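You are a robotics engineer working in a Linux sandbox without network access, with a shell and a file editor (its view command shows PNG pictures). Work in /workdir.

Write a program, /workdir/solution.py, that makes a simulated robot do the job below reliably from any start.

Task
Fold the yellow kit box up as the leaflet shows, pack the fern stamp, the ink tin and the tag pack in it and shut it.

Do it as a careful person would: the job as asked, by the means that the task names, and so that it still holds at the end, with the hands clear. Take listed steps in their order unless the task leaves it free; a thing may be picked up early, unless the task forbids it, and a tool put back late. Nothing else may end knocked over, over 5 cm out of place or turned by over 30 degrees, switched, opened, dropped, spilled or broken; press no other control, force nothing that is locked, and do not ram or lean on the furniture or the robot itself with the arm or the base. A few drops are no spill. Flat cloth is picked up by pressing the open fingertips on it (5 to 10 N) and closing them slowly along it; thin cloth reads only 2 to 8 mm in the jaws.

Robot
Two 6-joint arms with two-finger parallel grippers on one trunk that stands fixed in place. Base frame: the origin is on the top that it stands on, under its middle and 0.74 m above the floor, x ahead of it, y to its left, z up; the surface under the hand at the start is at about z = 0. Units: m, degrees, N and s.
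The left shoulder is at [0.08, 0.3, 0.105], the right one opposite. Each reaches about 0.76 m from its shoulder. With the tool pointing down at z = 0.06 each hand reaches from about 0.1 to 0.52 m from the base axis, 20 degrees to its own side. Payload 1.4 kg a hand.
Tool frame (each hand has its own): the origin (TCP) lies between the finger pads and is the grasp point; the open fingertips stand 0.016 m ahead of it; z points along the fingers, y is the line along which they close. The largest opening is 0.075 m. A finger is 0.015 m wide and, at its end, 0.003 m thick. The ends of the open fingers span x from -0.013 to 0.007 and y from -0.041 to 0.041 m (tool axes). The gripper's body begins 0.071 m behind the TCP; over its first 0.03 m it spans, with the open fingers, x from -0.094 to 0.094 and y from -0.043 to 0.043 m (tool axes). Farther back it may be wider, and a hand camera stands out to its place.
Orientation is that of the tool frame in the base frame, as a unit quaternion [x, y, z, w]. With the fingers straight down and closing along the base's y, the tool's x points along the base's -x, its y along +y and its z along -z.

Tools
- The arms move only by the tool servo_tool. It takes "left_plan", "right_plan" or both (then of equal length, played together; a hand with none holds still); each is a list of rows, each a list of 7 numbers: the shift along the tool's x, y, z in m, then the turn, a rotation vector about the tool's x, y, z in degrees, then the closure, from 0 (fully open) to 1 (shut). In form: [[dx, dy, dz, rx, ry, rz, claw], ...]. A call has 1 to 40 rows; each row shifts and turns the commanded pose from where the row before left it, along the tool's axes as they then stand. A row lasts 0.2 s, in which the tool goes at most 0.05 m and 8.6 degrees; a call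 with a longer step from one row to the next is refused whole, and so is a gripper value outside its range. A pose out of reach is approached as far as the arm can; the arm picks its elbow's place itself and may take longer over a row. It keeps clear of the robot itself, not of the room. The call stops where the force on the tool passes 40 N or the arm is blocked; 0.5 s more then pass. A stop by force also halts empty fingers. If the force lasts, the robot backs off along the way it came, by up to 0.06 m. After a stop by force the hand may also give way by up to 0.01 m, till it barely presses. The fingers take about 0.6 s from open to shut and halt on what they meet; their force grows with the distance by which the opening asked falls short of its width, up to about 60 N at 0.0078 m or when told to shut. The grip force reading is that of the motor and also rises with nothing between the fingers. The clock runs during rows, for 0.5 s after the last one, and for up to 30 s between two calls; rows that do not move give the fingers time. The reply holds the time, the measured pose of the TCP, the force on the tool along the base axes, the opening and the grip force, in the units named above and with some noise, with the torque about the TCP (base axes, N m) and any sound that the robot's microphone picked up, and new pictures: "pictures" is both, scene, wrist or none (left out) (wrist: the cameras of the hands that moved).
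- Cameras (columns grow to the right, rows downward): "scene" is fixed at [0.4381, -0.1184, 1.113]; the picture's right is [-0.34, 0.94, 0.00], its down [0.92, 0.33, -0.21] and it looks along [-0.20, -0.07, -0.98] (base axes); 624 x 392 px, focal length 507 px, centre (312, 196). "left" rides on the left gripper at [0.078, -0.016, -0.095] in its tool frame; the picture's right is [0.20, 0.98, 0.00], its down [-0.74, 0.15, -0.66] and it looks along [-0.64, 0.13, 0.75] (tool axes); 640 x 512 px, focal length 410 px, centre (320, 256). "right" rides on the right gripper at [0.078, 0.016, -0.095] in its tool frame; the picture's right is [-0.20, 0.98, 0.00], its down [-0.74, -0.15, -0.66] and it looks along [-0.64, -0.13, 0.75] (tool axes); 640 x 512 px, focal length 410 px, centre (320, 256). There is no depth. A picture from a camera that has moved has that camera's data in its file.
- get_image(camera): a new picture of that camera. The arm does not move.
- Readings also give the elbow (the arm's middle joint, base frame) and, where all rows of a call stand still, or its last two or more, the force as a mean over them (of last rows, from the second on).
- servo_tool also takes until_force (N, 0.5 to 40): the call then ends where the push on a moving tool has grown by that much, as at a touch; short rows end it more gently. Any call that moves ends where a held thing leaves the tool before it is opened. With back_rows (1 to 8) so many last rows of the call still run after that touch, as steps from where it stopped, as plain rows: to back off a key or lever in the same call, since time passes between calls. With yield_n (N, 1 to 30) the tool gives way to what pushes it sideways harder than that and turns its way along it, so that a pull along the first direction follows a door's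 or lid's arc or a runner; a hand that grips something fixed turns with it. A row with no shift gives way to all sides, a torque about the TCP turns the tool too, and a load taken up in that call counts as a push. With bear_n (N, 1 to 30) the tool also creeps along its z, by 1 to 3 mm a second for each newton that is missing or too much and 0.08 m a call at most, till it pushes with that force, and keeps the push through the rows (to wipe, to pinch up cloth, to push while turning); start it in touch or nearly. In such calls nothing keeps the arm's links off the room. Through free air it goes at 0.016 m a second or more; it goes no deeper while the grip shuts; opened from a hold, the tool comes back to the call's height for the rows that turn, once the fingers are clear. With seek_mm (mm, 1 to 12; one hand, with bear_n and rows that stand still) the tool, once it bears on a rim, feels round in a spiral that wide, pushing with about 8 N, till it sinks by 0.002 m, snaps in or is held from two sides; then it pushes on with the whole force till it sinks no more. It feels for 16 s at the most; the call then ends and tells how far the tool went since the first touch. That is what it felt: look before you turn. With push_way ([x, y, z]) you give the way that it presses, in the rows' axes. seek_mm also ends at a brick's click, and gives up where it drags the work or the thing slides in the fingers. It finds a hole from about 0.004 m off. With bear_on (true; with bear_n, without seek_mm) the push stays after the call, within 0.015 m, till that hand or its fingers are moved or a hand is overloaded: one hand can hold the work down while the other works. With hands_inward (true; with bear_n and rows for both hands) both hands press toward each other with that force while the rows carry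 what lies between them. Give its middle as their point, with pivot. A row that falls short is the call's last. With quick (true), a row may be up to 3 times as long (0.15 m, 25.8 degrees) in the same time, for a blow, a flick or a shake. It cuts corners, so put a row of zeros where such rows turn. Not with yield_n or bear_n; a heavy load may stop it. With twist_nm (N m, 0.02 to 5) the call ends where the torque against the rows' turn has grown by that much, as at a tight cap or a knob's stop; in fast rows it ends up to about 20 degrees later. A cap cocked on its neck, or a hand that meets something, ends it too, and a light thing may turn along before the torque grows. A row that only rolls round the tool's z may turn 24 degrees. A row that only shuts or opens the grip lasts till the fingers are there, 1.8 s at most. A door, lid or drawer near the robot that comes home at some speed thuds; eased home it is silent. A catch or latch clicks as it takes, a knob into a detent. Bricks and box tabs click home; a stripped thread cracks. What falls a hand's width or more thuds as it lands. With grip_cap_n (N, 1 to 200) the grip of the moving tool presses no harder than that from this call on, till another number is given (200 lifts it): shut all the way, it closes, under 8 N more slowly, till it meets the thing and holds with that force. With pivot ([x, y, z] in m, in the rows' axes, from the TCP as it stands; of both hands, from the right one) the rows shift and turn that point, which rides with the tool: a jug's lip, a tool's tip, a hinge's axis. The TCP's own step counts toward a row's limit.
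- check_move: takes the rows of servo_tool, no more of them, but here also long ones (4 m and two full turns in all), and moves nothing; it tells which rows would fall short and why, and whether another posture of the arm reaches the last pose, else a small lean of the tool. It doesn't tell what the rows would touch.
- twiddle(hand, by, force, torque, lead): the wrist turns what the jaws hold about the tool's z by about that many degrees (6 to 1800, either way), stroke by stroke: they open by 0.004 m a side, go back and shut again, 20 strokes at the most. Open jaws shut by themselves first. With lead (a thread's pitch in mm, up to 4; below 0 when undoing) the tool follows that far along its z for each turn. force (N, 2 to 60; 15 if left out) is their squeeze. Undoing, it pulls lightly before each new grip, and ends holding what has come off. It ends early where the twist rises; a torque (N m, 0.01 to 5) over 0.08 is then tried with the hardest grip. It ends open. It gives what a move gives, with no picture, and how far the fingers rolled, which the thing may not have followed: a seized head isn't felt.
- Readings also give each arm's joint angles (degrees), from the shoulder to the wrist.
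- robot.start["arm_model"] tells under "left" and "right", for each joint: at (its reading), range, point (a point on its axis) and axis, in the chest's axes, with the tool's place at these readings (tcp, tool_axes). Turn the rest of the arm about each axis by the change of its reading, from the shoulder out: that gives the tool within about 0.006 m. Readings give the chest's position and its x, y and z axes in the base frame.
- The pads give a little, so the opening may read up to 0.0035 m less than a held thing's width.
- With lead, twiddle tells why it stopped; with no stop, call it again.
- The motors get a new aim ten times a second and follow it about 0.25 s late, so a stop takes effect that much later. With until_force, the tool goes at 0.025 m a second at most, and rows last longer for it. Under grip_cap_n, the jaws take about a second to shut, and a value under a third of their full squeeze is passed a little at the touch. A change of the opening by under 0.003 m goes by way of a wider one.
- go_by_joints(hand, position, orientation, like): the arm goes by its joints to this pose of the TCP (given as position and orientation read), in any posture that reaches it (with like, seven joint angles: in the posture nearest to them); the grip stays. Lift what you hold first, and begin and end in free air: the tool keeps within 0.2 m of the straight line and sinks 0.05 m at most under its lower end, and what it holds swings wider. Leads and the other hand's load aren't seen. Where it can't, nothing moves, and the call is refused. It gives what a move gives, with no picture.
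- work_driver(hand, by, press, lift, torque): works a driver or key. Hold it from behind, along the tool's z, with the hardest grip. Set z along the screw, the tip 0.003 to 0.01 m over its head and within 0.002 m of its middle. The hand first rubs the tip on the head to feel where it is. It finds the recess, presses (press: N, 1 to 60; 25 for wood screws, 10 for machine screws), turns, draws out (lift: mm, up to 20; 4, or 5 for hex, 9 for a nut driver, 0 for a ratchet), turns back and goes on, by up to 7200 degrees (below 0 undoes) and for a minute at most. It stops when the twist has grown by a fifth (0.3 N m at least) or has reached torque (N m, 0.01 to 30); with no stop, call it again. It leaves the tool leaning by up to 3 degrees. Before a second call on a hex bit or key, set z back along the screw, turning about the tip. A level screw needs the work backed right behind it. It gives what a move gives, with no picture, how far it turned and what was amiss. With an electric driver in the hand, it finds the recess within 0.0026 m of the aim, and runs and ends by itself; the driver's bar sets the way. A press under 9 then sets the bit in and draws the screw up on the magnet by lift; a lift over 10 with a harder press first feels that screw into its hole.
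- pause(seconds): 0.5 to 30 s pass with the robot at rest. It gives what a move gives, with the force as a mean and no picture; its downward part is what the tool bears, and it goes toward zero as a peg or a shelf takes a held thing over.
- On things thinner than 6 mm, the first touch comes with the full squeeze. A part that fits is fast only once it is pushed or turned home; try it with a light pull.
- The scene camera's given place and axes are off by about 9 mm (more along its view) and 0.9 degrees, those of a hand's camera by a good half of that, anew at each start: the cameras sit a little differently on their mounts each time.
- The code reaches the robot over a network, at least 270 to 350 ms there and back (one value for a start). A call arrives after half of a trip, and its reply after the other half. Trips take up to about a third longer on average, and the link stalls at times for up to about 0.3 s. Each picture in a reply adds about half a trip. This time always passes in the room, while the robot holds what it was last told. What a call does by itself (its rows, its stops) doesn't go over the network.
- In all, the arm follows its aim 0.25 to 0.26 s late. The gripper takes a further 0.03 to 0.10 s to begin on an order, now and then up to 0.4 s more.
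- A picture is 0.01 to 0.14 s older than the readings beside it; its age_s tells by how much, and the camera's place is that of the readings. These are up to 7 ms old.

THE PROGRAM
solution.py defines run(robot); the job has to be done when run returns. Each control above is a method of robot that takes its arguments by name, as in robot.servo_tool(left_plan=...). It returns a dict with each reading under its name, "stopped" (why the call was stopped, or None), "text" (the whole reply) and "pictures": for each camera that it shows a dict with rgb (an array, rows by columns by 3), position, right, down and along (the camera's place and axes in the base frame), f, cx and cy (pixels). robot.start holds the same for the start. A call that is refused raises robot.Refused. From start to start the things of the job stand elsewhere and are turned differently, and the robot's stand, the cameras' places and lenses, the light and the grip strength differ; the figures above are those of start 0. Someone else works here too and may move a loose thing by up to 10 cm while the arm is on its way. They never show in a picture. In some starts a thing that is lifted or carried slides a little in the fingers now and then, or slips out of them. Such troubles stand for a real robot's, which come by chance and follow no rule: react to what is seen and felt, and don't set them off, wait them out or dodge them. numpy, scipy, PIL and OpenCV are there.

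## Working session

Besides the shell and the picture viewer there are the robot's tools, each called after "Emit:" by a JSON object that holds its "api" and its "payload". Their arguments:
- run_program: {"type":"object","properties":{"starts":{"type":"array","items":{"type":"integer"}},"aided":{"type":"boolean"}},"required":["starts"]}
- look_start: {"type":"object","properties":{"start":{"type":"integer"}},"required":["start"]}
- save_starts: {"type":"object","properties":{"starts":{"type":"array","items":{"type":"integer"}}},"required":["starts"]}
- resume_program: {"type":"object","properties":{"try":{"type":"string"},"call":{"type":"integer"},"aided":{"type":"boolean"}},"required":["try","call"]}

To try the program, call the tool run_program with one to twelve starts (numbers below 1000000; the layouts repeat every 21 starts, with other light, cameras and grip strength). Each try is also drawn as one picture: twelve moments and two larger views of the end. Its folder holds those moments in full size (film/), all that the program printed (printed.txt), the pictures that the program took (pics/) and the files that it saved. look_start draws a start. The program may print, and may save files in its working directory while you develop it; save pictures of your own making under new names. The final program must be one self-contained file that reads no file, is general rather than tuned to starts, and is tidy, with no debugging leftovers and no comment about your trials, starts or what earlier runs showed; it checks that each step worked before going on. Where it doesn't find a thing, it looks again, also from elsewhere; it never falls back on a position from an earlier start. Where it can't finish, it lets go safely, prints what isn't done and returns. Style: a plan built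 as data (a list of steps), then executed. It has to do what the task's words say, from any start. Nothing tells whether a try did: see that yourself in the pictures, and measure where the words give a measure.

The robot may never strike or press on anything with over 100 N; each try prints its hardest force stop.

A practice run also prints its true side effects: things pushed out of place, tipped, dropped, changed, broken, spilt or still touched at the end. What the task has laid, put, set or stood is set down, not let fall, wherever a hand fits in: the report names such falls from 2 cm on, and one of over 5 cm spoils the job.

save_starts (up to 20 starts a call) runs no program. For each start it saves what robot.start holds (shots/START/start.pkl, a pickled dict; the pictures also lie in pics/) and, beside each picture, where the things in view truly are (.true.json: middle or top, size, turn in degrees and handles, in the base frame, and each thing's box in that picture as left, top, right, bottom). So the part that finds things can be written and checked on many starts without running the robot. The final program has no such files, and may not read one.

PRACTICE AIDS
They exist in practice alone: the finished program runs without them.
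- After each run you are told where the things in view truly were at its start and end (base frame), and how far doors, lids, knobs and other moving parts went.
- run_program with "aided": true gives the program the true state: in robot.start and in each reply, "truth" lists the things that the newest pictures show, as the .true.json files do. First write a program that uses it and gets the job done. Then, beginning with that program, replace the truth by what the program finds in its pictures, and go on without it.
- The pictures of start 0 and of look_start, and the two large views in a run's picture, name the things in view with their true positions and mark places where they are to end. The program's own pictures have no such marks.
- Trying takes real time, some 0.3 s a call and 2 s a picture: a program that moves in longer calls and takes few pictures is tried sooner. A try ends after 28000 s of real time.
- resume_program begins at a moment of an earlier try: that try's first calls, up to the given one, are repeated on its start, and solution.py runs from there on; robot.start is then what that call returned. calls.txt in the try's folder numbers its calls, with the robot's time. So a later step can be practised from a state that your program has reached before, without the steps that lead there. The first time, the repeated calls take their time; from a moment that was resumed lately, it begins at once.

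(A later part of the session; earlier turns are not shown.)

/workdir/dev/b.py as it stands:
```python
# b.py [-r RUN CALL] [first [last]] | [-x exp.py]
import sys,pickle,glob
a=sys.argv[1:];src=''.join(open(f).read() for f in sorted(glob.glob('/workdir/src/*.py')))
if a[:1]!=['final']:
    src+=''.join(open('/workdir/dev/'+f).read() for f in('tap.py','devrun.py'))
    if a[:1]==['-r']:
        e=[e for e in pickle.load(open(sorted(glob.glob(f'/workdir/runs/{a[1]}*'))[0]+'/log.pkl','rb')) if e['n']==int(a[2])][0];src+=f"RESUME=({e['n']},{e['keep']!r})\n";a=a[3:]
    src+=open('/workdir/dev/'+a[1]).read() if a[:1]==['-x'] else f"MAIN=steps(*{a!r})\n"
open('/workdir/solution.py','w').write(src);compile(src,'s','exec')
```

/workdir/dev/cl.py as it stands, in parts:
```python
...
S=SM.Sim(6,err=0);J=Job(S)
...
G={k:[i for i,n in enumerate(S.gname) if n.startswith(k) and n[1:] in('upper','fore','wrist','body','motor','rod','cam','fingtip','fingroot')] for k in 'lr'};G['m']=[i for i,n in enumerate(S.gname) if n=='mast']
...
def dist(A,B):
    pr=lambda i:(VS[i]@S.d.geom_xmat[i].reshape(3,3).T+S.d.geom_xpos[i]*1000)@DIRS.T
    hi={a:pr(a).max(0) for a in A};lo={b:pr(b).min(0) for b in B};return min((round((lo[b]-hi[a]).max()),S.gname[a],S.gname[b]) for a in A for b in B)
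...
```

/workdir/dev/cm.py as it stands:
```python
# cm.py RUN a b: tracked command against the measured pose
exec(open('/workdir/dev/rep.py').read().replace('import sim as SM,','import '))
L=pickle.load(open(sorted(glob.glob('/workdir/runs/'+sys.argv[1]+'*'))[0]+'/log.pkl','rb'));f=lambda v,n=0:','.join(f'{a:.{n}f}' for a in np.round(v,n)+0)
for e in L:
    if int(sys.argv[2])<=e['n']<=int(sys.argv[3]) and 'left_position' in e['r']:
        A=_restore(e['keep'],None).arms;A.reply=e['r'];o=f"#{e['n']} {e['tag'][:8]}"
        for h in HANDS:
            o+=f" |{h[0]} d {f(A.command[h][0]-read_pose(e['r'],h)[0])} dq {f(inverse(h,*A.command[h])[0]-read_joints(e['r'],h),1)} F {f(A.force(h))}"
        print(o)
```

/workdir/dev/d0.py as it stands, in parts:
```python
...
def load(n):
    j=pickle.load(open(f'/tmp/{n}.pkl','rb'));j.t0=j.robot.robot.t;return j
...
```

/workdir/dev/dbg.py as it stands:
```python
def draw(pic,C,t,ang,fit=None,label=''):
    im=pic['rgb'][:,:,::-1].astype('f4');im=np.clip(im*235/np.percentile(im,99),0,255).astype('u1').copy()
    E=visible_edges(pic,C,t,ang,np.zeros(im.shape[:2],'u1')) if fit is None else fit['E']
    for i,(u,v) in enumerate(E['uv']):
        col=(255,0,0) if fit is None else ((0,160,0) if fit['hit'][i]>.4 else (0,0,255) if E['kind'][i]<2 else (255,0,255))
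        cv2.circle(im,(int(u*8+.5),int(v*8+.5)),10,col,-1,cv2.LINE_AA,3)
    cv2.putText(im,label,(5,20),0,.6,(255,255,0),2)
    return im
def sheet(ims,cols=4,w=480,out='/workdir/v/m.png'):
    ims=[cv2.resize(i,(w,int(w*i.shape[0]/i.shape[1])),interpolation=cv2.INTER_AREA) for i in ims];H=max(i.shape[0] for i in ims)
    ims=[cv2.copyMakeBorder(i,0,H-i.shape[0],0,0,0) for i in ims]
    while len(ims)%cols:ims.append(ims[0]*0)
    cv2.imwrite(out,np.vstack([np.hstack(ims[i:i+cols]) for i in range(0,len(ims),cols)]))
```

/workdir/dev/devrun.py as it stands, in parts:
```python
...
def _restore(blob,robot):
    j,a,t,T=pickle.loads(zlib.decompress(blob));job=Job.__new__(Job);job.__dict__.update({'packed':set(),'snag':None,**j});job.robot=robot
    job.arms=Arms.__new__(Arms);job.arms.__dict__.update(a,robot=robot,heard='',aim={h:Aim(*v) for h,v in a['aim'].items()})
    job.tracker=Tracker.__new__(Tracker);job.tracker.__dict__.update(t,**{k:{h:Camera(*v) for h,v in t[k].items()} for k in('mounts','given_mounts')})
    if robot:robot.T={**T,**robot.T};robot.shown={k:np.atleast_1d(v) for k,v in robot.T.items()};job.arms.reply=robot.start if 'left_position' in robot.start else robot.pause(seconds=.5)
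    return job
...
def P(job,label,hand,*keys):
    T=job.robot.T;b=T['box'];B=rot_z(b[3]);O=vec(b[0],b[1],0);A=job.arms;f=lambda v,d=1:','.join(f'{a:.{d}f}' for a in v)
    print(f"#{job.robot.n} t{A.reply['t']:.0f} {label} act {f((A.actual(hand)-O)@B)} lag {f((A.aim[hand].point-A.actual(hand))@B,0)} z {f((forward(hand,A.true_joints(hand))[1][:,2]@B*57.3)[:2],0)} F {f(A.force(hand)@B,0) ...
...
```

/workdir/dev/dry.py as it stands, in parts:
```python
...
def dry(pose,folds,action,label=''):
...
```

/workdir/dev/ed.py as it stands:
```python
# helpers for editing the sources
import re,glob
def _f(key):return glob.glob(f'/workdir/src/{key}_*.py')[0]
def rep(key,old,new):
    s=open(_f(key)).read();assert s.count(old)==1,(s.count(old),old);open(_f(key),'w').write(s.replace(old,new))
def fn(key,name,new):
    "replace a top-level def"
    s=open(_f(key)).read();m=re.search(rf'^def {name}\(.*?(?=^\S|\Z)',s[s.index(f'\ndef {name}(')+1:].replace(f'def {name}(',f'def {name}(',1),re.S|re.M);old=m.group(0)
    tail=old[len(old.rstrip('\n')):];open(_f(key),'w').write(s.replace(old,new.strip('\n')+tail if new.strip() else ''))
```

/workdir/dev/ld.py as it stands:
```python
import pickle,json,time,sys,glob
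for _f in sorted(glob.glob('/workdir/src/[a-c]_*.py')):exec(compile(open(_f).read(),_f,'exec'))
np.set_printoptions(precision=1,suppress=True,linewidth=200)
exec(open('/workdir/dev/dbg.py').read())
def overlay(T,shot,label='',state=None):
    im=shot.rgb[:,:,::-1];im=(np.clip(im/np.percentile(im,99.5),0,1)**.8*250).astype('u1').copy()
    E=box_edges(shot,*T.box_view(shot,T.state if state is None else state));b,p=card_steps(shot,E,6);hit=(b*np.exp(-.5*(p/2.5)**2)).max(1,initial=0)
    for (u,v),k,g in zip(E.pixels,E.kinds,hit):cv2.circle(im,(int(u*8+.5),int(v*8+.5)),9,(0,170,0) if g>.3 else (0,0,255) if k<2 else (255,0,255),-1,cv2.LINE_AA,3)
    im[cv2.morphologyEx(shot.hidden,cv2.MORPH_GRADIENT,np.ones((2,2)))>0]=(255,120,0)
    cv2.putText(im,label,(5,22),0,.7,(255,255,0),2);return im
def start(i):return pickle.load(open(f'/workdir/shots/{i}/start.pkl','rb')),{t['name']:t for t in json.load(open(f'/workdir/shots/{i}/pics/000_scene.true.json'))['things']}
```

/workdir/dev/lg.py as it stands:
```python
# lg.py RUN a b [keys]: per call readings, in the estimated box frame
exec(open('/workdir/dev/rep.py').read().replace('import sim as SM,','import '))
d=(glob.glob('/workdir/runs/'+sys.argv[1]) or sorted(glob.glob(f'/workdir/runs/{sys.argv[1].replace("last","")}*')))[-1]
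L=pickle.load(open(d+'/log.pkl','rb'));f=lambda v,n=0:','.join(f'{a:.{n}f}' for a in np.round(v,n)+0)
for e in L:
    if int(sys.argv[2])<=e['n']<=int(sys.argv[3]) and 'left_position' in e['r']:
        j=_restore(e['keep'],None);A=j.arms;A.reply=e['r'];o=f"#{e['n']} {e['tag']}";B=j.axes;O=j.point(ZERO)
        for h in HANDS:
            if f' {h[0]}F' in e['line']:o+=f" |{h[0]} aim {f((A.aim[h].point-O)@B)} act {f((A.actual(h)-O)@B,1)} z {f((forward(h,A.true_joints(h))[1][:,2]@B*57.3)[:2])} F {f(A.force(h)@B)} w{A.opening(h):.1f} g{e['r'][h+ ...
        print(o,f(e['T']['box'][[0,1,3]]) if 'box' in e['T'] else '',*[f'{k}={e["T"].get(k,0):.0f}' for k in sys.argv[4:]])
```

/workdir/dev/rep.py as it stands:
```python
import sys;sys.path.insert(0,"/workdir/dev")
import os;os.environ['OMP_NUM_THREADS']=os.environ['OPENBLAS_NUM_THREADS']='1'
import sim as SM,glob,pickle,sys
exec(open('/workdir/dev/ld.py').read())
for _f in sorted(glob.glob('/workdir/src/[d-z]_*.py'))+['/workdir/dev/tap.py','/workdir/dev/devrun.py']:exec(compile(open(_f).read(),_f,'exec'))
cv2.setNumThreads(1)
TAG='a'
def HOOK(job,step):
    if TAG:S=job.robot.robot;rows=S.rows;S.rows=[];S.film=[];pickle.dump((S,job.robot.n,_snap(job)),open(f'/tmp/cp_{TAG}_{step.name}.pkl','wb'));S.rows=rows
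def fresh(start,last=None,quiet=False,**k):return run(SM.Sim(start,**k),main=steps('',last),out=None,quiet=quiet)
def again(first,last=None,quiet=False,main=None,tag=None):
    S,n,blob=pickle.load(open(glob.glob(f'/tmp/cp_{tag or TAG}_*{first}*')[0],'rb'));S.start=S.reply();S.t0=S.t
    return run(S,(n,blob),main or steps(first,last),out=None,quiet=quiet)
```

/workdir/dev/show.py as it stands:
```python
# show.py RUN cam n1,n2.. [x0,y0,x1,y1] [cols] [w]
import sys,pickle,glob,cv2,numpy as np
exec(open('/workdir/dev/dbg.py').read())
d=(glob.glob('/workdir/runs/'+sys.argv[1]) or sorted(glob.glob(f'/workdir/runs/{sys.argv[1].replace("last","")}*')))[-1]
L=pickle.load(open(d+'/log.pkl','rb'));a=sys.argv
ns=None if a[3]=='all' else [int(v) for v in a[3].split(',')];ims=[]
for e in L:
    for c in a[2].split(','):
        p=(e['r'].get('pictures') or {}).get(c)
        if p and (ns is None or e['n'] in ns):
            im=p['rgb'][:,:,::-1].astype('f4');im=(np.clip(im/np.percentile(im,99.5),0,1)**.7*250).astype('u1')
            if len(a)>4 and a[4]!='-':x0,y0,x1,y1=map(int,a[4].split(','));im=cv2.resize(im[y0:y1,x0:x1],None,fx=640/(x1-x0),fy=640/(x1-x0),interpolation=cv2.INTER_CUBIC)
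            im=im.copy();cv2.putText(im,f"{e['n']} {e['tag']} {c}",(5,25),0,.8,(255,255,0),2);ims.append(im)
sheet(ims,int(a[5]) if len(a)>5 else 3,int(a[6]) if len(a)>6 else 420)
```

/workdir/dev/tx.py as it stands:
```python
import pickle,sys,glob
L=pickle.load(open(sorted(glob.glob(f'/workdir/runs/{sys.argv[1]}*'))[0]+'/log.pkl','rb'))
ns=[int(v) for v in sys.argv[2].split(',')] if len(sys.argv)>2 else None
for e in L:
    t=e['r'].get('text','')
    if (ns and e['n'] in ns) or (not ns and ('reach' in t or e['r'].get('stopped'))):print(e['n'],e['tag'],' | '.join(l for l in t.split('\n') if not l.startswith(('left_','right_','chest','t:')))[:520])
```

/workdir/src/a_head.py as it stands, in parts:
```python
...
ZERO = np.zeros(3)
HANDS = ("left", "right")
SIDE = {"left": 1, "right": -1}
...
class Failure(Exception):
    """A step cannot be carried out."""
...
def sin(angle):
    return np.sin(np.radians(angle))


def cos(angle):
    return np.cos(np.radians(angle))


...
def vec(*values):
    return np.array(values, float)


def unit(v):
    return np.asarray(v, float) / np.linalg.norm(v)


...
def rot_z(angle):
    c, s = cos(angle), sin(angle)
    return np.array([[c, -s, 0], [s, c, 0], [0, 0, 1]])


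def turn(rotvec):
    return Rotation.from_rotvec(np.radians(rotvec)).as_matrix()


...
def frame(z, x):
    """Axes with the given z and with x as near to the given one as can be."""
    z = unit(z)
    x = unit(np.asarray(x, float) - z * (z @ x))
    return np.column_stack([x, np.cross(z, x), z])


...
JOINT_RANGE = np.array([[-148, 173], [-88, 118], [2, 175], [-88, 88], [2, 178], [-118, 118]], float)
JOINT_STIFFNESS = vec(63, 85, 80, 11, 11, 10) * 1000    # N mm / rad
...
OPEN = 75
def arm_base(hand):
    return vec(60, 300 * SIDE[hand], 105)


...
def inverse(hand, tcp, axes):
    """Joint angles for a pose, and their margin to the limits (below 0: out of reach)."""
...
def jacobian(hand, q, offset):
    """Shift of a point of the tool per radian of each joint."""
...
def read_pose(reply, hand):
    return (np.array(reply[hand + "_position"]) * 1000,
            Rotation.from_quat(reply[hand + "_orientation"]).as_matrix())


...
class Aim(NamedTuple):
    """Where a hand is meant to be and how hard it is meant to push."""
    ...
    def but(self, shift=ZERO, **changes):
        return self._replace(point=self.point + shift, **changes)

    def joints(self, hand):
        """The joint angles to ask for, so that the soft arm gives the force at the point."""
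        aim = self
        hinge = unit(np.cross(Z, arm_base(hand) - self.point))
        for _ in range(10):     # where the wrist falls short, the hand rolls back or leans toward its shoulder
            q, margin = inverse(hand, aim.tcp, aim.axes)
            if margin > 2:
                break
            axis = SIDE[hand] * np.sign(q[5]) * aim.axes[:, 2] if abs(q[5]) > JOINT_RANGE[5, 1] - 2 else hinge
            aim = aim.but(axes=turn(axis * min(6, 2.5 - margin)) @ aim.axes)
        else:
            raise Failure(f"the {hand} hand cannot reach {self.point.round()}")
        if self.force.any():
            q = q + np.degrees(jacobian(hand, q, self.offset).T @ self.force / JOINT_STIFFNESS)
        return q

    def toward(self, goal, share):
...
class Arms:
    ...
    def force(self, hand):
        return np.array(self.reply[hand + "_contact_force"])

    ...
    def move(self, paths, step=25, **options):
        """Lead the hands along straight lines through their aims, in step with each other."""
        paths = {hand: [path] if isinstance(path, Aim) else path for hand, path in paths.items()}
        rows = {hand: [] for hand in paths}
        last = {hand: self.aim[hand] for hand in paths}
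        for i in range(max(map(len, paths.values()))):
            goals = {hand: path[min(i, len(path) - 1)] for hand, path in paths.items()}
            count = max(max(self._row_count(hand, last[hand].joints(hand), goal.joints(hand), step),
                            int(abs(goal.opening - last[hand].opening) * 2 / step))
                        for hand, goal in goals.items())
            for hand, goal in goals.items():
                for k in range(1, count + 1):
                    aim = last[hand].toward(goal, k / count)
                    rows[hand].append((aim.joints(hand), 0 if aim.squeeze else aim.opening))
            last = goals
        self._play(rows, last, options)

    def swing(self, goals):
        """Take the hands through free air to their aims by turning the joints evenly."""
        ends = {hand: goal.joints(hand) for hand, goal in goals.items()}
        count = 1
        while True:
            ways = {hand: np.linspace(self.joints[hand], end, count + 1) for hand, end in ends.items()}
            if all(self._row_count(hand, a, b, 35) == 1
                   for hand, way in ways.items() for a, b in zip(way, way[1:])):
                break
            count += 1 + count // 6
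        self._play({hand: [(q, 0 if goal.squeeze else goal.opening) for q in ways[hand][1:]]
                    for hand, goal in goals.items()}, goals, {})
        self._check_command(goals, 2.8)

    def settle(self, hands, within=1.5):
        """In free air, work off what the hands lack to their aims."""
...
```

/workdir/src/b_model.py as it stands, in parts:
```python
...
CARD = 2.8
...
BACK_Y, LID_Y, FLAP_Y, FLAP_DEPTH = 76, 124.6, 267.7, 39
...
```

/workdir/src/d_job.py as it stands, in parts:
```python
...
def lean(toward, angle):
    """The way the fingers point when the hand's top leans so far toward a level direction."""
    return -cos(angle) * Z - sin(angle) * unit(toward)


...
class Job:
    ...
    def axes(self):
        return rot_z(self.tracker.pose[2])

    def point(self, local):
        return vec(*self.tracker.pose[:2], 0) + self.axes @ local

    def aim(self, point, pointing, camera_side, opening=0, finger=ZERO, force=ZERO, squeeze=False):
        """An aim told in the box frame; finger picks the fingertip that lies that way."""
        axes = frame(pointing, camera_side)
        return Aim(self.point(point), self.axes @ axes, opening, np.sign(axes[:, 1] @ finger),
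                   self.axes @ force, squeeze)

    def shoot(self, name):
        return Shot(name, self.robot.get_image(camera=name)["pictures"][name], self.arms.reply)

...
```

```bash
cd /workdir; cat > dev/e18.py <<'E'
def peel(job,angles=(40,80),most=14,live=True):
    arms=job.arms
    cloth = (job.snag - job.point(ZERO)) @ job.axes
    corner = vec(65, FLAP_Y + FLAP_DEPTH, 0)
    if (np.linalg.norm(cloth - corner, axis=1) < 24).sum() < 12:
        corner[0] = -65
    pinch = job.aim(corner + (0, 22, 3), -Z, Y + .4 * X, OPEN)
    arms.swing({"left": pinch.but(150 * Z)})
    arms.move({"left": [pinch.but(10 * Z), pinch.but(force=-4 * Z), pinch.but(force=-4 * Z, opening=0)]},grip_cap_n=200)
    def out(d,a,f=0):
        w=vec(0,cos(a),sin(a));return job.aim(corner+(0,0,3)+d*w,lean(Y,30),Y+.4*X,0,force=f*w)
    arms.move({'left':out(50,8)})
    spot=vec(corner[0]*.35,corner[1]-11,0)
    home = job.axes.T @ (arm_base('right') - job.point(spot)) * (1, 1, 0)
    pointing=lean(home,41)
    def above(height, force=0):
        return job.aim(spot+(CARD + min(height, 20))*Z - pointing * max(0, height - 20), pointing, home, 0, force=-force * Z)
    arms.swing({'right':above(90).but(40*Z)});arms.move({'right':above(14)})
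    if live:arms.settle(['right'],2.5);job.shoot('right')
    arms.move({'right':[above(4),above(0,18)]})
    for a in angles:
        f=0
        for d in range(50,200,15):
            arms.move({'left':out(d,a,f)})
            if live:
                f=max(0,-arms.force('left')@job.axes@vec(0,cos(a),sin(a)));P(job,f'{a} {d}','left','L','LF')
                if f>most:break
        if live:job.shoot('right');job.shoot('scene')
        if f<4:break
    arms.move({'left':out(60,40)})
    if live:job.shoot('right')
def MAIN(job):
    job.robot.quiet=True
    if job.snag is None:print('no snag')
    peel(job)
E
cat > /tmp/r3.py <<'E'
exec(open('/workdir/dev/dry.py').read());exec(open('/workdir/dev/e18.py').read())
for pose,sx in (((236,-45,-27),-1),((240,-162,4),-1),((240,-162,4),1),((314,-201,17),1),((238,-164,11),1)):
    def go(j):j.snag=np.array([j.point((65*sx,306,0))]*20);peel(j,live=False)
    dry(pose,{'right side':88},go,sx)
E
python3 /tmp/r3.py; python3 dev/lg.py 075_start5 74 79 | cut -c1-80
```

```text
FAIL the left hand cannot reach [361. 343.  83.]
-1 (236, -45, -27) peel leanl -45 ; peel arms -15 lfingroot-rfingroot
FAIL the left hand cannot reach [146. 246.  93.]
-1 (240, -162, 4) peel leanl -3 ; peel caml 105 ; peel camr 79 ; peel arms -12 lbody-rbody
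1 (240, -162, 4) peel arms -10 lfingroot-rfingroot; peel leanl -9 
1 (314, -201, 17) peel camr 102 ; peel arms -14 lfingroot-rfingroot
1 (238, -164, 11) peel camr 79 ; peel arms -11 lfingroot-rfingroot; peel leanl -9 
#74 free_flap |l aim -81,342,170 act -81.9,343.8,169.4 z 13,7 F 0,0,-1 w0.0 g39 
#75 tug |l aim -74,329,153 act -72.5,328.8,150.3 z 0,0 F 0,0,0 w75.0 g0 236,-45,
#76 take_wall |r aim 86,0,110 act 87.2,1.9,115.1 z 0,24 F 1,1,0 w43.9 g0 236,-45
#78 take_wall |r aim 86,0,62 act 86.8,2.7,66.8 z 0,24 F 0,0,1 w43.9 g0 236,-45,-
#79 settle |r aim 86,0,62 act 85.1,-1.5,58.6 z 0,24 F 0,0,0 w43.9 g0 236,-45,-27
```

```bash
cd /workdir; cat > /tmp/r4.py <<'E'
exec(open('/workdir/dev/dry.py').read())
import itertools
def place(h,aim):
    q,m=inverse(h,aim.tcp,aim.axes);S.d.qpos[S.qa[h]]=np.radians(q-SM.Q0);S.d.qpos[S.fa[h]]=.004
    c=aim.tcp+aim.axes@(98,-16*SIDE[h],-105)
    return min(m*5,(np.linalg.norm((c-arm_base(h))[:2])-70) if c[2]<220 else 99)
for pose,sx in (((236,-45,-27),-1),((240,-162,4),-1),((240,-162,4),1),((314,-201,17),1),((238,-164,11),1)):
    B=rot_z(pose[2]);O=vec(*pose[:2],0);C=O+B@(65*sx,306,0);res=[]
    for fx in (0,-25):
      F=O+B@(fx*sx,296,3);home=unit((arm_base('right')-F)*(1,1,0));hl=unit((arm_base('left')-C)*(1,1,0))
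      for rd,ld,la,lr in itertools.product((-30,0,30),range(-90,91,45),(0,25),range(-90,91,45)):
        w=rot_z(rd)@home;m=place('right',Aim(F,frame(lean(w,41),w)))
        for z in (30,80,130):
            m=min(m,place('left',Aim(C+B@(15*sx,15,z),frame(lean(rot_z(ld)@hl,la),rot_z(lr)@hl))))
            if m<10:break
            mujoco.mj_kinematics(S.m,S.d);m=min(m,dist(G['l'],G['r'])[0])
        res.append((round(m),fx,rd,ld,la,lr))
    print(C.round(),[sorted(r for r in res if r[1]==fx)[-3:] for fx in(0,-25)])
E
python3 /tmp/r4.py
```

```text
[317. 257.   0.] [[(33, 0, 30, -45, 25, 45), (37, 0, 30, 0, 25, 90), (39, 0, 30, -45, 25, 90)], [(52, -25, 0, -45, 25, 90), (54, -25, 30, 0, 25, 90), (56, -25, 30, -45, 25, 90)]]
[154. 139.   0.] [[(26, 0, 30, 0, 25, -90), (27, 0, 0, 45, 25, -90), (30, 0, 30, 45, 25, -90)], [(47, -25, 30, 45, 25, -90), (48, -25, 0, 0, 25, -90), (51, -25, 30, 0, 25, -90)]]
[283. 148.   0.] [[(22, 0, -30, -45, 25, 90), (23, 0, -30, -45, 25, 0), (23, 0, 30, -45, 25, 45)], [(32, -25, 0, -45, 25, 0), (34, -25, -30, -45, 25, 90), (41, -25, -30, -45, 25, 0)]]
[287. 111.   0.] [[(28, 0, 30, -45, 25, 45), (30, 0, 0, -45, 25, 90), (33, 0, 0, -45, 25, 45)], [(43, -25, 0, -45, 25, 0), (46, -25, 30, -45, 25, 45), (51, -25, -30, -45, 25, 0)]]
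[243. 149.   0.] [[(27, 0, -30, -45, 25, 0), (28, 0, 0, -45, 25, 45), (28, 0, 30, -45, 25, 45)], [(38, -25, -30, -45, 25, 90), (39, -25, 0, -45, 25, 0), (41, -25, -30, -45, 25, 0)]]
```

```bash
cd /workdir; cat > dev/e18.py <<'E'
def peel(job,most=11,rd=30,ld=-45,lr=90,fx=-15,sx=None):
    arms=job.arms
    cloth = (job.snag - job.point(ZERO)) @ job.axes
    corner = vec(65, FLAP_Y + FLAP_DEPTH, 0)
    if (np.linalg.norm(cloth - corner, axis=1) < 24).sum() < 12:
        corner[0] = -65
    if sx:corner[0]=65*sx
    s=np.sign(corner[0]);hl=unit(job.axes.T @ (arm_base('left') - job.point(corner)) * (1, 1, 0))
    pinch = job.aim(corner + (5*s, 18, 3), -Z, rot_z(lr)@hl, OPEN)
    arms.swing({"left": pinch.but(150 * Z)});arms.move({'left':pinch.but(70*Z)});arms.settle(['left'],3);job.shoot('left')
    arms.move({"left": [pinch.but(10 * Z), pinch.but(force=-4 * Z), pinch.but(force=-4 * Z, opening=0)]},grip_cap_n=200)
    P(job,'pinch','left','L','LF')
    def out(h,f=0):return job.aim(corner+(12*s,14,h),lean(rot_z(ld)@hl,25),rot_z(lr)@hl,0,force=f*Z)
    arms.move({'left':out(22)})
    spot=vec(fx*s,corner[1]-11,0)
    home = rot_z(rd)@job.axes.T @ (arm_base('right') - job.point(spot)) * (1, 1, 0)
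    pointing=lean(home,41)
    def above(height, force=0):
        return job.aim(spot+(CARD + min(height, 20))*Z - pointing * max(0, height - 20), pointing, home, 0, force=-force * Z)
    arms.swing({'right':above(110).but(40*Z)});arms.move({'right':[above(60),above(16)]})
    arms.settle(['right'],2.5)
    arms.move({'right':[above(4),above(0,22)]});P(job,'press','right','L','LF');job.shoot('right')
    f=0
    for h in range(34,220,12):
        arms.move({'left':out(h,f)})
        f=max(0,-arms.force('left')[2]);P(job,f'{h}','left','L','LF')
        if f>most:break
    job.shoot('right');job.shoot('left')
def MAIN(job):
    job.robot.quiet=True
    peel(job)
E
python3 dev/lg.py 075_start5 70 74 | cut -c1-40; grep -n -E "^ *7[2-5]" runs/075_start5/calls.txt | cut -c1-80; python3 dev/b.py -r 075_start5 74 -x e18.py
```

```text
#72 stand_aside |l aim -100,377,200 act 
#74 free_flap |l aim -81,342,170 act -81
72:72 148.1 s servo_tool
73:73 148.4 s get_image
74:74 150.4 s servo_tool
75:75 155.6 s servo_tool
```

Emit:
{"api": "resume_program", "payload": {"try": "075_start5", "call": 74, "aided": true}}

```text
start 5: the program ran to its end; ended at 179 s after 11 calls; force stops 0; side effects: kit box lid is still touched; tee yellow is still touched; picture: runs/084_start5/film.png
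truly, at the start (base frame, m): yellow kit box middle [0.26, 0.002, 0.002], turned -26.0 degrees; fern stamp middle [0.439, -0.33, 0.015], turned 85.0 degrees; yellow kit box inside top [0.261, 0.003, 0.003], turned -26.0 degrees; ink tin middle [0.351, -0.322, 0.015], turned 85.0 degrees; tag pack middle [0.263, -0.314, 0.015], turned 85.0 degrees; yellow kit box lid flap middle [0.388, 0.259, 0.006], turned to -0.0 degrees (shut 90.0, open 0.0); goods board middle [0.351, -0.322, 0.003], turned 85.0 degrees; yellow t-shirt middle [0.3, 0.334, 0.033], its own corners (two of the hem, then the upper outer ends) [[0.333, 0.312, 0.001], [0.332, 0.332, 0.003], [0.284, 0.424, 0.001], [0.362, 0.268, 0.008]], the middle of its top edge [0.189, 0.3, 0.004], 20% lying open; yellow kit box lid middle [0.347, 0.177, 0.004], turned to 0.6 degrees (shut 90.0, open 0.0); yellow kit box left lid wing middle [0.259, 0.225, 0.004], turned to -0.0 degrees (shut 90.0, open 0.0); yellow kit box right lid wing middle [0.439, 0.136, 0.004], turned to -0.0 degrees (shut 90.0, open 0.0); yellow kit box right front ear middle [0.314, -0.139, 0.002], turned to 0.0 degrees (shut 90.0, open 0.0); orange t-shirt middle [0.325, -0.494, 0.032], its own corners (two of the hem, then the upper outer ends) [[0.293, -0.472, 0.001], [0.293, -0.492, 0.003], [0.341, -0.584, 0.001], [0.261, -0.432, 0.006]], the middle of its top edge [0.436, -0.46, 0.004], 21% lying open; yellow kit box back wall middle [0.305, 0.092, 0.002], turned to 0.7 degrees (shut 90.0, open 0.0); yellow kit box left back ear middle [0.206, 0.14, 0.002], turned to -0.0 degrees (shut 90.0, open 0.0); yellow kit box right back ear middle [0.404, 0.042, 0.002], turned to 0.0 degrees (shut 90.0, open 0.0)
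truly, at the end (base frame, m): yellow kit box middle [0.306, -0.033, 0.007], turned -16.0 degrees; fern stamp middle [0.439, -0.33, 0.015], turned 85.0 degrees; yellow kit box inside top [0.307, -0.031, 0.008], turned -16.0 degrees; ink tin middle [0.351, -0.322, 0.015], turned 85.0 degrees; tag pack middle [0.263, -0.314, 0.015], turned 85.0 degrees; yellow kit box lid flap middle [0.386, 0.243, 0.007], turned to 1.0 degrees (shut 90.0, open 0.0); yellow t-shirt middle [0.299, 0.326, 0.019], its own corners (two of the hem, then the upper outer ends) [[0.339, 0.317, 0.001], [0.337, 0.338, 0.002], [0.279, 0.424, 0.001], [0.353, 0.232, 0.01]], the middle of its top edge [0.203, 0.268, 0.002], 21% lying open; yellow kit box lid middle [0.361, 0.156, 0.007], turned to -0.1 degrees (shut 90.0, open 0.0); yellow kit box right lid wing middle [0.458, 0.131, 0.002], turned to 2.3 degrees (shut 90.0, open 0.0); yellow kit box left lid wing middle [0.265, 0.187, 0.013], turned to -0.0 degrees (shut 90.0, open 0.0); yellow kit box back wall middle [0.334, 0.064, 0.007], turned to 0.0 degrees (shut 90.0, open 0.0); yellow kit box right back ear middle [0.431, 0.031, 0.025], turned to -33.2 degrees (shut 90.0, open 0.0); yellow kit box left back ear middle [0.228, 0.094, 0.013], turned to 0.2 degrees (shut 90.0, open 0.0); yellow kit box right side middle [0.39, -0.057, 0.026], turned to 89.7 degrees (shut 90.0, open 0.0); yellow kit box left side middle [0.2, -0.002, 0.013], turned to 0.2 degrees (shut 90.0, open 0.0); yellow kit box front wall middle [0.278, -0.13, 0.007], turned to 0.3 degrees (shut 90.0, open 0.0)
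truly, parts that move: yellow kit box lid flap turns from 90 (shut) to 0 (open) degrees: -0 at the start, -2.8 to 1.1 on the way, 1 at the end; yellow kit box lid turns from 90 (shut) to 0 (open) degrees: 0.6 at the start, -1.5 to 1.5 on the way, -0.1 at the end; yellow kit box left lid wing turns from 90 (shut) to 0 (open) degrees: -0 at the start, -0 to -0 on the way, -0 at the end; yellow kit box right lid wing turns from 90 (shut) to 0 (open) degrees: -0 at the start, -0 to 2.3 on the way, 2.3 at the end; yellow kit box right front ear turns from 90 (shut) to 0 (open) degrees: 0 at the start, -69.1 to 0 on the way, -33 at the end; yellow kit box back wall turns from 90 (shut) to 0 (open) degrees: 0.7 at the start, -0.2 to 1.2 on the way, 0 at the end; yellow kit box left back ear turns from 90 (shut) to 0 (open) degrees: -0 at the start, -0 to 0.2 on the way, 0.2 at the end; yellow kit box right back ear turns from 90 (shut) to 0 (open) degrees: 0 at the start, -69.1 to 0.1 on the way, -33.2 at the end
```

```bash
cd /workdir; ./o | cut -c1-140; python3 dev/show.py last left,right all - 2 600
```

```text
runs/084_start5
#79 t162 pinch act -67.0,295.9,7.2 lag 8,4,-4 z -2,-1 F -1,1,15 w9.5 g55 box 284,-33,-20 L=-1.5 LF=-2.8
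t recent call last):
  File "solution.py", line 2042, in run
    try:(main or steps())(job)
        ~~~~~~~~~~~~~~~~~^^^^^
  File "solution.py", line 2119, in MAIN
    peel(job)
    ~~~~^^^^^
  File "solution.py", line 2110, in peel
    arms.move({'right':[above(4),above(0,22)]});P(job,'press','right','L','LF');job.shoot('right')
    ~~~~~~~~~^^^^^^^^^^^^^^^^^^^^^^^^^^^^^^^^^^
  File "solution.py", line 254, in move
    self._play(rows, last, options)
    ~~~~~~~~~~^^^^^^^^^^^^^^^^^^^^^
  File "solution.py", line 318, in _play
    raise Failure(stop)
<run_path>.Failure: stopped in row 8 (right hand): the arm was blocked (hand on something outside); the commanded pose is now the measured o

== @85 end t=178.9
```

View /workdir/v/m.png

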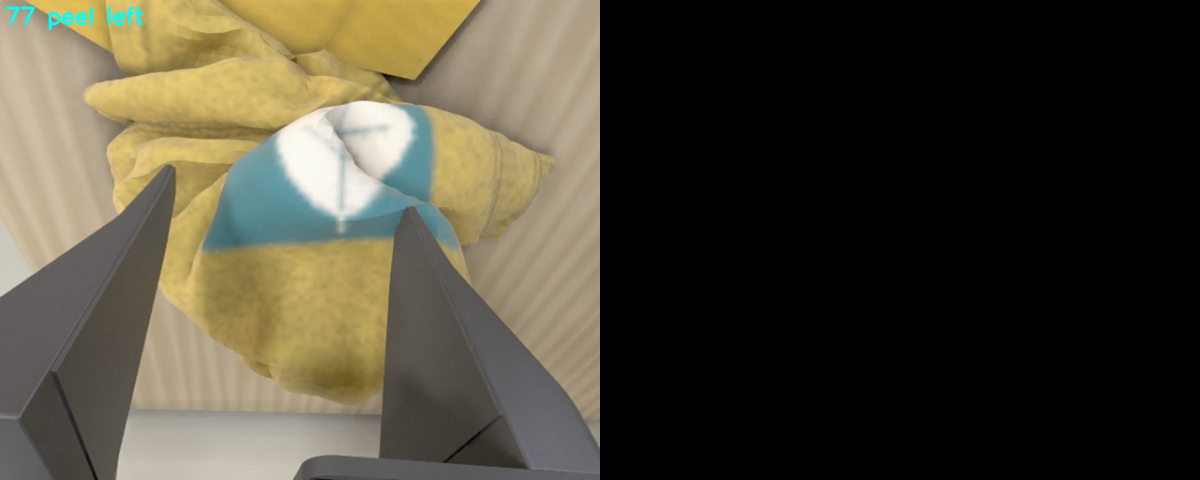

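```bash
cd /workdir; awk '/^#99 /,0' runs/075_start8/out.txt | grep -v -E "see[13]|let_go" | sed -E 's/(stamp|tin|pack)=[^ ]+ //g' | cut -c1-130 | head -42; grep -l -E "quick" dev/e*.py
```

```text
#99 tug t220 lF-1,-3,21 w19  t-shirt=288,200,21,0,0  
#100 tug t223 lF3,-7,0 w18 rF-1,7,0 w2  box=249,-95,43,7,14 BW=-1 L=0 LF=0 RS=66 t-shirt=263,279,72,0,0  
#101 tug t224 rF-5,11,0 w2  box=260,-119,43,6,14 LF=-1 t-shirt=268,264,69,0,0  
#102 tug t226 rF-5,17,0 w2  box=274,-146,45,6,14 BW=-2 L=-1 RS=68 t-shirt=280,245,69,0,0  
#103 tug t227 rF-7,22,0 w2  box=285,-176,46,6,15 BW=-3 t-shirt=292,221,71,0,0  
#104 tug t229 rF-7,27,1 w2  box=301,-204,48,5,16 RS=70 t-shirt=306,199,76,0,0  
#105 tug t231 rF-4,9,1 w2  box=306,-217,45,6,14 LF=-2 RS=76 t-shirt=318,173,83,0,0  
#106 tug t232 rF0,4,-1 w2  box=297,-198,63,8,22 BW=-12 FW=4 IW=1 LF=-4 RS=78 WT=2 t-shirt=309,184,80,0,0  
#107 tug t233 rF0,7,0 w2  box=298,-199,68,7,27 BW=-19 FW=8 IW=3 LF=-3 RS=80 WT=4 t-shirt=311,182,81,0,0  
#108 tug t235 rF-1,2,-1 w2  box=285,-180,73,7,27 FW=5 L=-9 LF=-2 RS=75 t-shirt=306,193,79,0,0  
#109 tug t237 rF-1,-1,1 w2  box=211,-22,162,3,30 BW=-10 FW=1 IW=1 L=-72 LF=4 RS=65 WT=1 t-shirt=294,231,70,0,0  
#110 tug t242 lF0,-1,1 w75  box=216,-16,142,-3,35 BW=-13 L=-92 LF=0 RLW=-2 RS=53 t-shirt=309,181,44,0,0  
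#112 tug t245 rF3,0,0 w2  box=229,-26,100,3,32 BW=-6 FW=3 L=-78 LF=1 RS=75 t-shirt=296,218,36,0,0  
#113 tug t248 rF-1,-1,-1 w44  box=224,-79,62,-2,19 BW=-3 FW=1 L=-46 t-shirt=297,216,33,0,0  
free the flap from the cloth: the right arm cannot go where it should
free the flap from the cloth: the box cannot be made out
NOT DONE free the flap from the cloth
== @129 end t=270.2
```

```bash
cd /workdir; sed -n '1,/^def hold_down/p' src/e_fold.py; sed -n '/^def fold_side/,/^def fold_ear/p' src/e_fold.py; python3 dev/lg.py 075_start1 40 46 RS; python3 dev/lg.py 075_start1 96 101 RS;  python3 dev/lg.py 075_start12 37 40 RS
```

```text
# ---------------------------------------------------------------- folding

RUB = 7     # the thrust with which an edge is rubbed up
FRONT_SHAPES = [{"front wall": a, "inner wall": b} for a in range(0, 71, 10) for b in range(0, 151, 15)]


class Hinge(NamedTuple):
    """A panel that lies flat on the table, and the closed hand that is to fold it up."""
    job: Job
    hand: str
    panels: tuple           # those that bend, the outermost last
    crease: np.ndarray
    out: np.ndarray         # from the crease to the free edge
    depth: float
    camera_side: np.ndarray
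    aside: float = 0        # the hand leans toward its camera's side
    slant: float = 28       # and at most so far outward

    @property
    def edge(self):
        axes, shift = panel_frames(self.job.folds)[self.panels[-1]]
        return axes @ (self.crease + self.depth * self.out) + shift - CARD / 2 * Z

    @property
    def swing(self):
        return atan2(self.edge[2], (self.edge - self.crease) @ self.out)

    def at(self, swing, gap=2, slant=0, below=0, push=0, thrust=0):
        """An aim by the free edge as it stands at that swing; push acts across the panel, thrust along it."""
        along, normal = cos(swing) * self.out + sin(swing) * Z, cos(swing) * Z - sin(swing) * self.out
        pointing = cos(self.aside) * lean(self.out, min(slant, self.slant)) - sin(self.aside) * self.camera_side
        return self.job.aim(self.crease + (self.depth + gap) * along - below * Z, pointing,
                            self.camera_side, force=push * normal - thrust * along)

    def rub_up(self, swing, slant):
        """Set the fingertips on the table against the cut edge and take it up with them."""
        meet = [self.at(0, 9, -2, below) for below in (-6, -3, -1)]
        meet += [self.at(0, 8, -2, 1, -1), self.at(0, 1, -2, 2, -3, RUB), self.at(0, 1, -2, 2, -2, RUB),
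                 self.at(0, 1, -2, 1, 0, RUB)]
        self.job.arms.move({self.hand: meet + [
            self.at(a, 1, slant * min(1, a / 9), 0, min(2.5, a / 12), RUB)
            for a in np.linspace(0, swing, 4 + int(swing / 10))[1:]]}, step=9)

    def lift_edge(self, enough):
        """Each lift leaves the edge a little higher, and so gives the next one more hold."""
        job, arms, hand = self.job, self.job.arms, self.hand
        arms.swing({hand: self.at(0, 10, below=-70)})
        for lifts in range(7):
            job.glance(hand, self.panels if lifts else ())
            arms.move({hand: self.at(0, 10, below=-10)})
            arms.settle([hand], 2.5)
            if self.swing >= enough:
                return
            if self.swing < 3:
                self.rub_up(8, -5)
                arms.move({hand: [self.at(8, 1, -5, thrust=RUB)] * 3 + [self.at(6, 3, -5), self.at(4, 12, -2, -4)]})
            swing = 45 - self.swing / 2
            self.rub_up(swing, -9)
            arms.wait(2.5)
            arms.move({hand: [self.at(swing, 3, -9), self.at(swing, 16), self.at(0, 10, below=-70)]}, step=18)
        raise Failure("the edge slips off the fingers")

    def fold(self, angle, press):
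        """Take the edge up, push the panel over, and press it there to set."""
        def on_way(swing, share=1, rise=0):
            over = np.interp(swing, (60, 110), (0, 1))
            push = min(press, np.interp(swing, (0, 60, 100, 137, 160), (1.5, 3, 4.4, 7, 20)))
            return self.at(swing, 2 - 15 * over, np.interp(swing, (10, 70), (8, 28)),
                           (8 - rise) * (1 - over) + 4 * over * cos(swing), share * push, 3 * (1 - over))

        job, arms, hand = self.job, self.job.arms, self.hand
        self.lift_edge(15)
        start = np.clip(self.swing - 4, 12, 55)
        arms.move({hand: [on_way(start, 0).but(job.axes @ self.out * 16, force=ZERO), on_way(start, 0)]
                   + [on_way(a) for a in np.linspace(start, 55, 4)]}, step=8)
        rise = 0
        for share in (1, 1.3, 1.6, 1.9):    # a finger that hangs low jams against the edge
            rise = np.clip(arms.aim[hand].point[2] - arms.actual(hand)[2], -3, 16)
            arms.move({hand: [on_way(a, share, rise) for a in (58, 64, 70)]}, step=8)
            if (arms.actual(hand) - arms.aim[hand].point) @ job.axes @ self.out < 8:
                break
        else:
            raise Failure("the panel does not go over")
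        rise = np.clip(arms.aim[hand].point[2] - arms.actual(hand)[2], -3, 8)
        arms.move({hand: [on_way(a, rise=rise) for a in np.linspace(76, min(angle, 125), 6)]}, step=8)
        if angle > 135:
            arms.move({hand: [on_way(a) for a in np.linspace(135, angle, 3)]}, step=9)
        arms.wait(5)
        arms.move({hand: [on_way(a, max(0, a - 95) / (angle - 85)) for a in np.linspace(angle - 15, 85, 4)]
                   + [self.at(50, -6, 28), self.at(55, 45, 20)]}, step=14)


def hold_down(job, hand, spot, pointing, camera_side, opening, press=16):
def fold_side(job, attempt, side, hold):
    helper, name, out = OTHER[side], side + " side", SIGN[side] * X
    hinge = Hinge(job, side, (name,), SIDE_X * out, out, SIDE_DEPTH, -Y)
    job.arms.swing({side: hinge.at(0, 15, below=-75)})
    away = hold(job, helper)
    again = attempt * (job.folds[name] > 60)
    hinge.fold(156 + 3 * again, 16.5 + 1.5 * again)
    job.arms.move(away)
    job.stand_back([helper])
    ears = side + " front ear", side + " back ear"      # the pressing spreads them
    job.inspect({name: 90, **dict.fromkeys(ears, -25)},
                [sweep(name, range(0, 112, 4)), [dict.fromkeys(ears, angle) for angle in range(-60, 5, 4)]])


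def fold_ear(job, attempt, name):
#41 lift_edge |r aim 145,0,10 act 144.3,1.4,9.4 z 0,0 F -1,0,0 w0.0 g44 240,-122,-1 RS=23
#42 fold |r aim 115,0,33 act 120.1,2.5,25.2 z -17,3 F 5,0,0 w0.0 g43 240,-122,-1 RS=42
#43 fold |r aim 103,0,44 act 118.8,5.7,33.6 z -16,5 F 6,1,1 w0.0 g44 240,-122,-1 RS=45
#44 fold |r aim 103,0,45 act 117.3,6.0,35.9 z -16,5 F 4,0,0 w0.0 g43 240,-122,-1 RS=47
#45 fold |r aim 103,0,45 act 116.3,6.0,37.0 z -16,6 F 6,1,1 w0.0 g44 240,-122,-1 RS=49
#46 fold |r aim 103,0,44 act 116.8,10.5,37.6 z -16,6 F 7,1,3 w0.0 g44 240,-122,-1 RS=47
#96 fold |r aim 115,0,33 act 118.9,2.0,23.1 z -17,3 F 2,-1,-1 w0.0 g44 241,-124,-1 RS=46
#97 fold |r aim 103,0,45 act 110.6,3.3,34.8 z -16,5 F 2,0,-2 w0.0 g44 241,-124,-1 RS=60
#98 fold |r aim 67,0,31 act 86.8,7.5,19.8 z -19,4 F 6,-1,2 w0.0 g43 241,-124,-1 RS=87
#99 fold |r aim 55,0,18 act 85.2,10.5,1.6 z -20,2 F 9,-1,12 w0.0 g44 241,-124,-1 RS=86
#100 fold 241,-124,-1 RS=86
#101 fold |r aim 140,0,76 act 139.5,0.6,74.6 z -10,5 F 0,-1,0 w0.0 g44 241,-124,-1 RS=49
#37 fold |r aim 115,0,33 act 113.8,-2.4,27.4 z -23,-1 F 1,-2,-3 w0.0 g46 162,-113,-1 RS=50
#38 fold |r aim 103,0,42 act 103.9,-2.3,35.0 z -27,-1 F 1,-2,-4 w0.0 g45 162,-113,-1 RS=64
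#39 fold |r aim 67,0,31 act 61.8,-1.4,29.0 z -28,-1 F 4,1,1 w0.0 g45 162,-113,-1 RS=131
#40 fold |r aim 55,0,18 act 56.5,0.1,20.0 z -27,0 F 7,1,16 w0.0 g46 162,-113,-1 RS=145
```

```bash
cd /workdir; python3 - <<'E'
import sys;sys.path.insert(0,'/workdir/dev')
from ed import *
rep('a','''        for _ in range(10):     # where the wrist falls short, the hand rolls back or leans toward its shoulder
            q, margin = inverse(hand, aim.tcp, aim.axes)
            if margin > 2:
                break
            axis = SIDE[hand] * np.sign(q[5]) * aim.axes[:, 2] if abs(q[5]) > JOINT_RANGE[5, 1] - 2 else hinge
            aim = aim.but(axes=turn(axis * min(6, 2.5 - margin)) @ aim.axes)
        else:
            raise Failure(f"the {hand} hand cannot reach {self.point.round()}")
        if self.force.any():
            q = q + np.degrees(jacobian(hand, q, self.offset).T @ self.force / JOINT_STIFFNESS)
        return q
''','''        for _ in range(12):     # where the wrist falls short, the hand rolls back or leans toward its shoulder
            q, margin = inverse(hand, aim.tcp, aim.axes)
            if self.force.any():
                q = q + np.degrees(jacobian(hand, q, self.offset).T @ self.force / JOINT_STIFFNESS)
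                margin = min(margin, JOINT_RANGE[3, 1] - q[3])
            if margin > 2:
                return q
            axis = SIDE[hand] * np.sign(q[5]) * aim.axes[:, 2] if abs(q[5]) > JOINT_RANGE[5, 1] - 2 else hinge
            aim = aim.but(axes=turn(axis * min(6, 2.5 - margin)) @ aim.axes)
        raise Failure(f"the {hand} hand cannot reach {self.point.round()}")
''')
E
cat > /tmp/k3.py <<'E'
exec(open('/workdir/dev/rep.py').read().replace('import sim as SM,','import '))
import collections
W=collections.defaultdict(list)
for d in sorted(glob.glob('/workdir/runs/075*'))+glob.glob('/workdir/runs/08[0-3]*')+glob.glob('/workdir/runs/077*'):
  for e in pickle.load(open(d+'/log.pkl','rb')):
    if 'left_position' in e['r']:
        A=_restore(e['keep'],None).arms
        for h in HANDS:
            a=A.aim[h]
            if f' {h[0]}F' in e['line'] and a.force.any():
                try:q0=a.but(force=ZERO).joints(h)
                except Failure:continue
                q=q0+np.degrees(jacobian(h,q0,a.offset).T@a.force/JOINT_STIFFNESS)
                if q[3]>87:W[e['tag'],h].append((round(q[3]-86),d.split('start')[1]))
    last=e
  print(d[-8:],_restore(last['keep'],None).arms.offsets['right'].round(1)[3],end='; ')
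print()
for k,v in W.items():print(k,len(v),sorted(v)[-8:])
E
python3 /tmp/k3.py
```

```text
5_start0 2.6; 5_start1 -3.0; _start10 0.8; _start12 1.7; _start19 0.9; 5_start2 2.2; 5_start3 -0.5; 5_start4 -1.0; 5_start5 1.4; 5_start6 0.2; 5_start8 2.1; 5_start9 2.4; _start10 1.2; _start10 1.2; _start10 1.1; _start10 1.3; _start10 1.1; 
('fold', 'right') 45 [(4, '1'), (4, '1'), (4, '3'), (4, '6'), (4, '6'), (5, '1'), (5, '3'), (6, '1')]
```

```bash
cd /workdir; python3 - <<'E'
import sys;sys.path.insert(0,'/workdir/dev')
from ed import *
rep('a','''    def joints(self, hand):
''','''    def joints(self, hand, offsets=np.zeros(6)):
''')
rep('a','''                margin = min(margin, JOINT_RANGE[3, 1] - q[3])
''','''            margin = min(margin, JOINT_RANGE[3, 1] - q[3] + offsets[3])
''')
rep('a','''rows[hand].append((aim.joints(hand), 0 if''','''rows[hand].append((aim.joints(hand, self.offsets[hand]), 0 if''')
rep('a','''ends = {hand: goal.joints(hand) for''','''ends = {hand: goal.joints(hand, self.offsets[hand]) for''')
E
python3 dev/tx.py 075_start3 | cut -c1-260 | head -3; python3 dev/tx.py 084_start5 | cut -c1-260; python3 dev/cm.py 075_start3 25 28;  python3 dev/cm.py 084_start5 84 85; grep -n hold_down runs/075_start3/out.txt | head -4 | cut -c1-100; for s in 0 1 2 4 6 9 10 19; do python3 dev/cm.py 075_start${s}/ 25 28 2>/dev/null | grep hold | tail -1 | cut -c1-75; done
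```

```text
56 hold_down left joints allow a turn about the tool's z of: [90.0, -150.0] | stops so far: 1 | stopped in row 7 (left hand): the arm was blocked (hand on something outside); the commanded pose is now the measured one
75 hold_down left joints allow a turn about the tool's z of: [90.0, -150.0] | stops so far: 2 | stopped in row 7 (left hand): the arm was blocked (hand on something outside); the commanded pose is now the measured one
332 roll_over right joints allow a turn about the tool's z of: [170.0, -80.0] | stops so far: 2 | stopped in row 3 (right hand): the held thing left the tool; the commanded pose is now the measured one
78 peel left joints allow a turn about the tool's z of: [210.0, -40.0] | stopped in row 8 (left hand): the held thing left the tool; the commanded pose is now the measured one
85 peel right joints allow a turn about the tool's z of: [150.0, -90.0] | stops so far: 1 | stopped in row 8 (right hand): the arm was blocked (hand on something outside); the commanded pose is now the measured one
#25 hold_dow |l d 4,-4,-1 dq -0.3,0.8,-0.8,-0.5,-0.1,-0.1 F -1,1,0 |r d 4,1,-2 dq 0.1,0.5,-0.5,-0.5,0.3,-0.3 F -2,-1,-1
#26 settle |l d 3,-3,-1 dq -0.1,0.7,-0.5,-0.7,-0.1,-0.1 F 0,2,0 |r d 4,1,-2 dq 0.1,0.5,-0.4,-0.5,0.3,-0.3 F -2,0,-1
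#27 hold_dow |l d -43,73,-80 dq -0.2,5.9,3.9,11.4,-2.1,1.6 F -1,2,16 |r d 4,1,-2 dq 0.1,0.4,-0.4,-0.5,0.3,-0.3 F -1,0,-1
#28 lift_edg |l d -43,73,-80 dq -0.1,5.9,3.9,11.4,-2.0,1.6 F -1,2,18 |r d 1,0,5 dq 0.1,-0.6,-0.1,0.0,0.2,-0.1 F 2,1,0
#84 settle |l d 1,-1,3 dq 0.0,-0.6,0.0,-0.1,-0.6,-0.2 F -1,1,1 |r d 0,-2,-11 dq 0.0,1.1,-0.1,0.3,0.1,-0.4 F -2,-3,1
#85 peel |l d 0,0,0 dq 0.0,0.0,0.0,0.0,0.0,0.0 F -1,0,1 |r d 0,0,0 dq 0.0,0.0,0.0,0.0,0.0,0.0 F -2,-1,1
21:#56 hold_down t121 lF0,0,0 w0   stopped in row 7 (left hand): the arm was blocked (hand on someth
25:#75 hold_down t152 lF0,0,0 w0  stamp=338,-433,15,91,0  stopped in row 7 (left hand): the arm was 
47:#130 hold_down t259 rF1,0,23 w0  BW=0  
97:#270 hold_down t567 lF1,0,18 w0  LBE=89  
```

```bash
cd /workdir; sed -n 5,20p runs/075_start3/out.txt | cut -c1-110; sed -n 27,42p runs/075_start3/out.txt | cut -c1-110; python3 - <<'E'
exec(open('/workdir/dev/rep.py').read().replace('import sim as SM,','import '))
for d in sorted(glob.glob('/workdir/runs/075*')):
  o=[]
  for e in pickle.load(open(d+'/log.pkl','rb')):
    if e['tag']=='hold_down' and e['n']<100 and 'left_position' in e['r']:
        A=_restore(e['keep'],None).arms;g=np.linalg.norm(A.command['left'][0]-read_pose(e['r'],'left')[0])
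        if g>40:o.append((round(g),round(e['r']['left_contact_force'][2])))
  print(d[-7:],o[:3],end=' ')
E
```

```text
== @21 fold the right side up [1m]
   @24 see1 0.89 8.0,-1.2,-0.5
   @29 see1 0.94 6.3,1.0,-0.6
#31 rub_up t60 rF8,-2,-2 w0  RS=3  
#32 lift_edge t62 rF-2,0,-1 w0  RS=1  
#33 rub_up t68 rF8,-3,0 w0  RS=36  
#35 lift_edge t73 rF-3,-2,0 w0  RS=16  
   @36 see1 0.93 6.3,-0.3,-1.2 RS~16
#38 fold t79 rF5,-1,-2 w0  RS=38  
#39 fold t81 rF1,-1,-3 w0  RS=57  
#40 fold t82 rF1,-2,-2 w0  RS=61  
#41 fold t85 rF4,-3,2 w0  RS=93  
#42 fold t87 rF7,-3,11 w0  RS=87  
#44 fold t96 rF0,0,-1 w0  box=302,-190,2,-15,0 RS=47  
   @51 see3 0.95 8.8,-1.2,-0.5 RS~45(47) RFE~1 RBE~-0
   @54 see1 0.93 6.6,-2.3,-0.3
   @86 see3 0.95 8.6,-1.4,-0.5
   @89 see1 0.93 6.6,-3.6,-0.4
   @96 see1 0.94 6.4,2.1,-0.3
#100 fold t191 rF4,-1,2 w0  RS=57  
#101 fold t192 rF1,-1,-1 w0  RS=73  
#102 fold t194 rF5,-2,3 w0  RS=104  
#103 fold t197 rF7,-1,14 w0  RBE=-9 RFE=-9 RS=140  
#104 fold t202  RBE=-18 RFE=-18 RS=143  
#105 fold t206 rF-2,0,0 w0  RBE=-6 RFE=-6 RS=83  
   @112 see3 0.93 8.7,-1.5,-0.6 RS~85 RFE~-7 RBE~-7
== @112 free the flap from the cloth [5m]
== @112 turn the box to face the robot [5m]
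   @115 see1 0.92 7.5,0.3,-0.2
#118 take_wall t233 rF1,0,0 w2  tin=250,-435,15,91,0 box=304,-191,2,-15,0 RS=90  
#119 slide t241 rF0,-1,-1 w2  box=312,-78,4,-90,1 BW=-1 FW=1 L=-1  
#120 slide t245 rF0,0,-1 w44  box=312,-77,2,-90,0 RS=84  
_start0 [(121, 18)] _start1 [(111, 22), (115, 22), (113, 21)] start10 [(119, 22)] start12 [(97, 23)] start19 [(120, 17)] _start2 [(117, 18)] _start3 [(117, 16), (130, 0), (143, 0)] _start4 [(118, 19), (120, 20)] _start5 [(62, 23)] _start6 [(122, 18)] _start8 [(97, 24)] _start9 [(115, 20)] 
```

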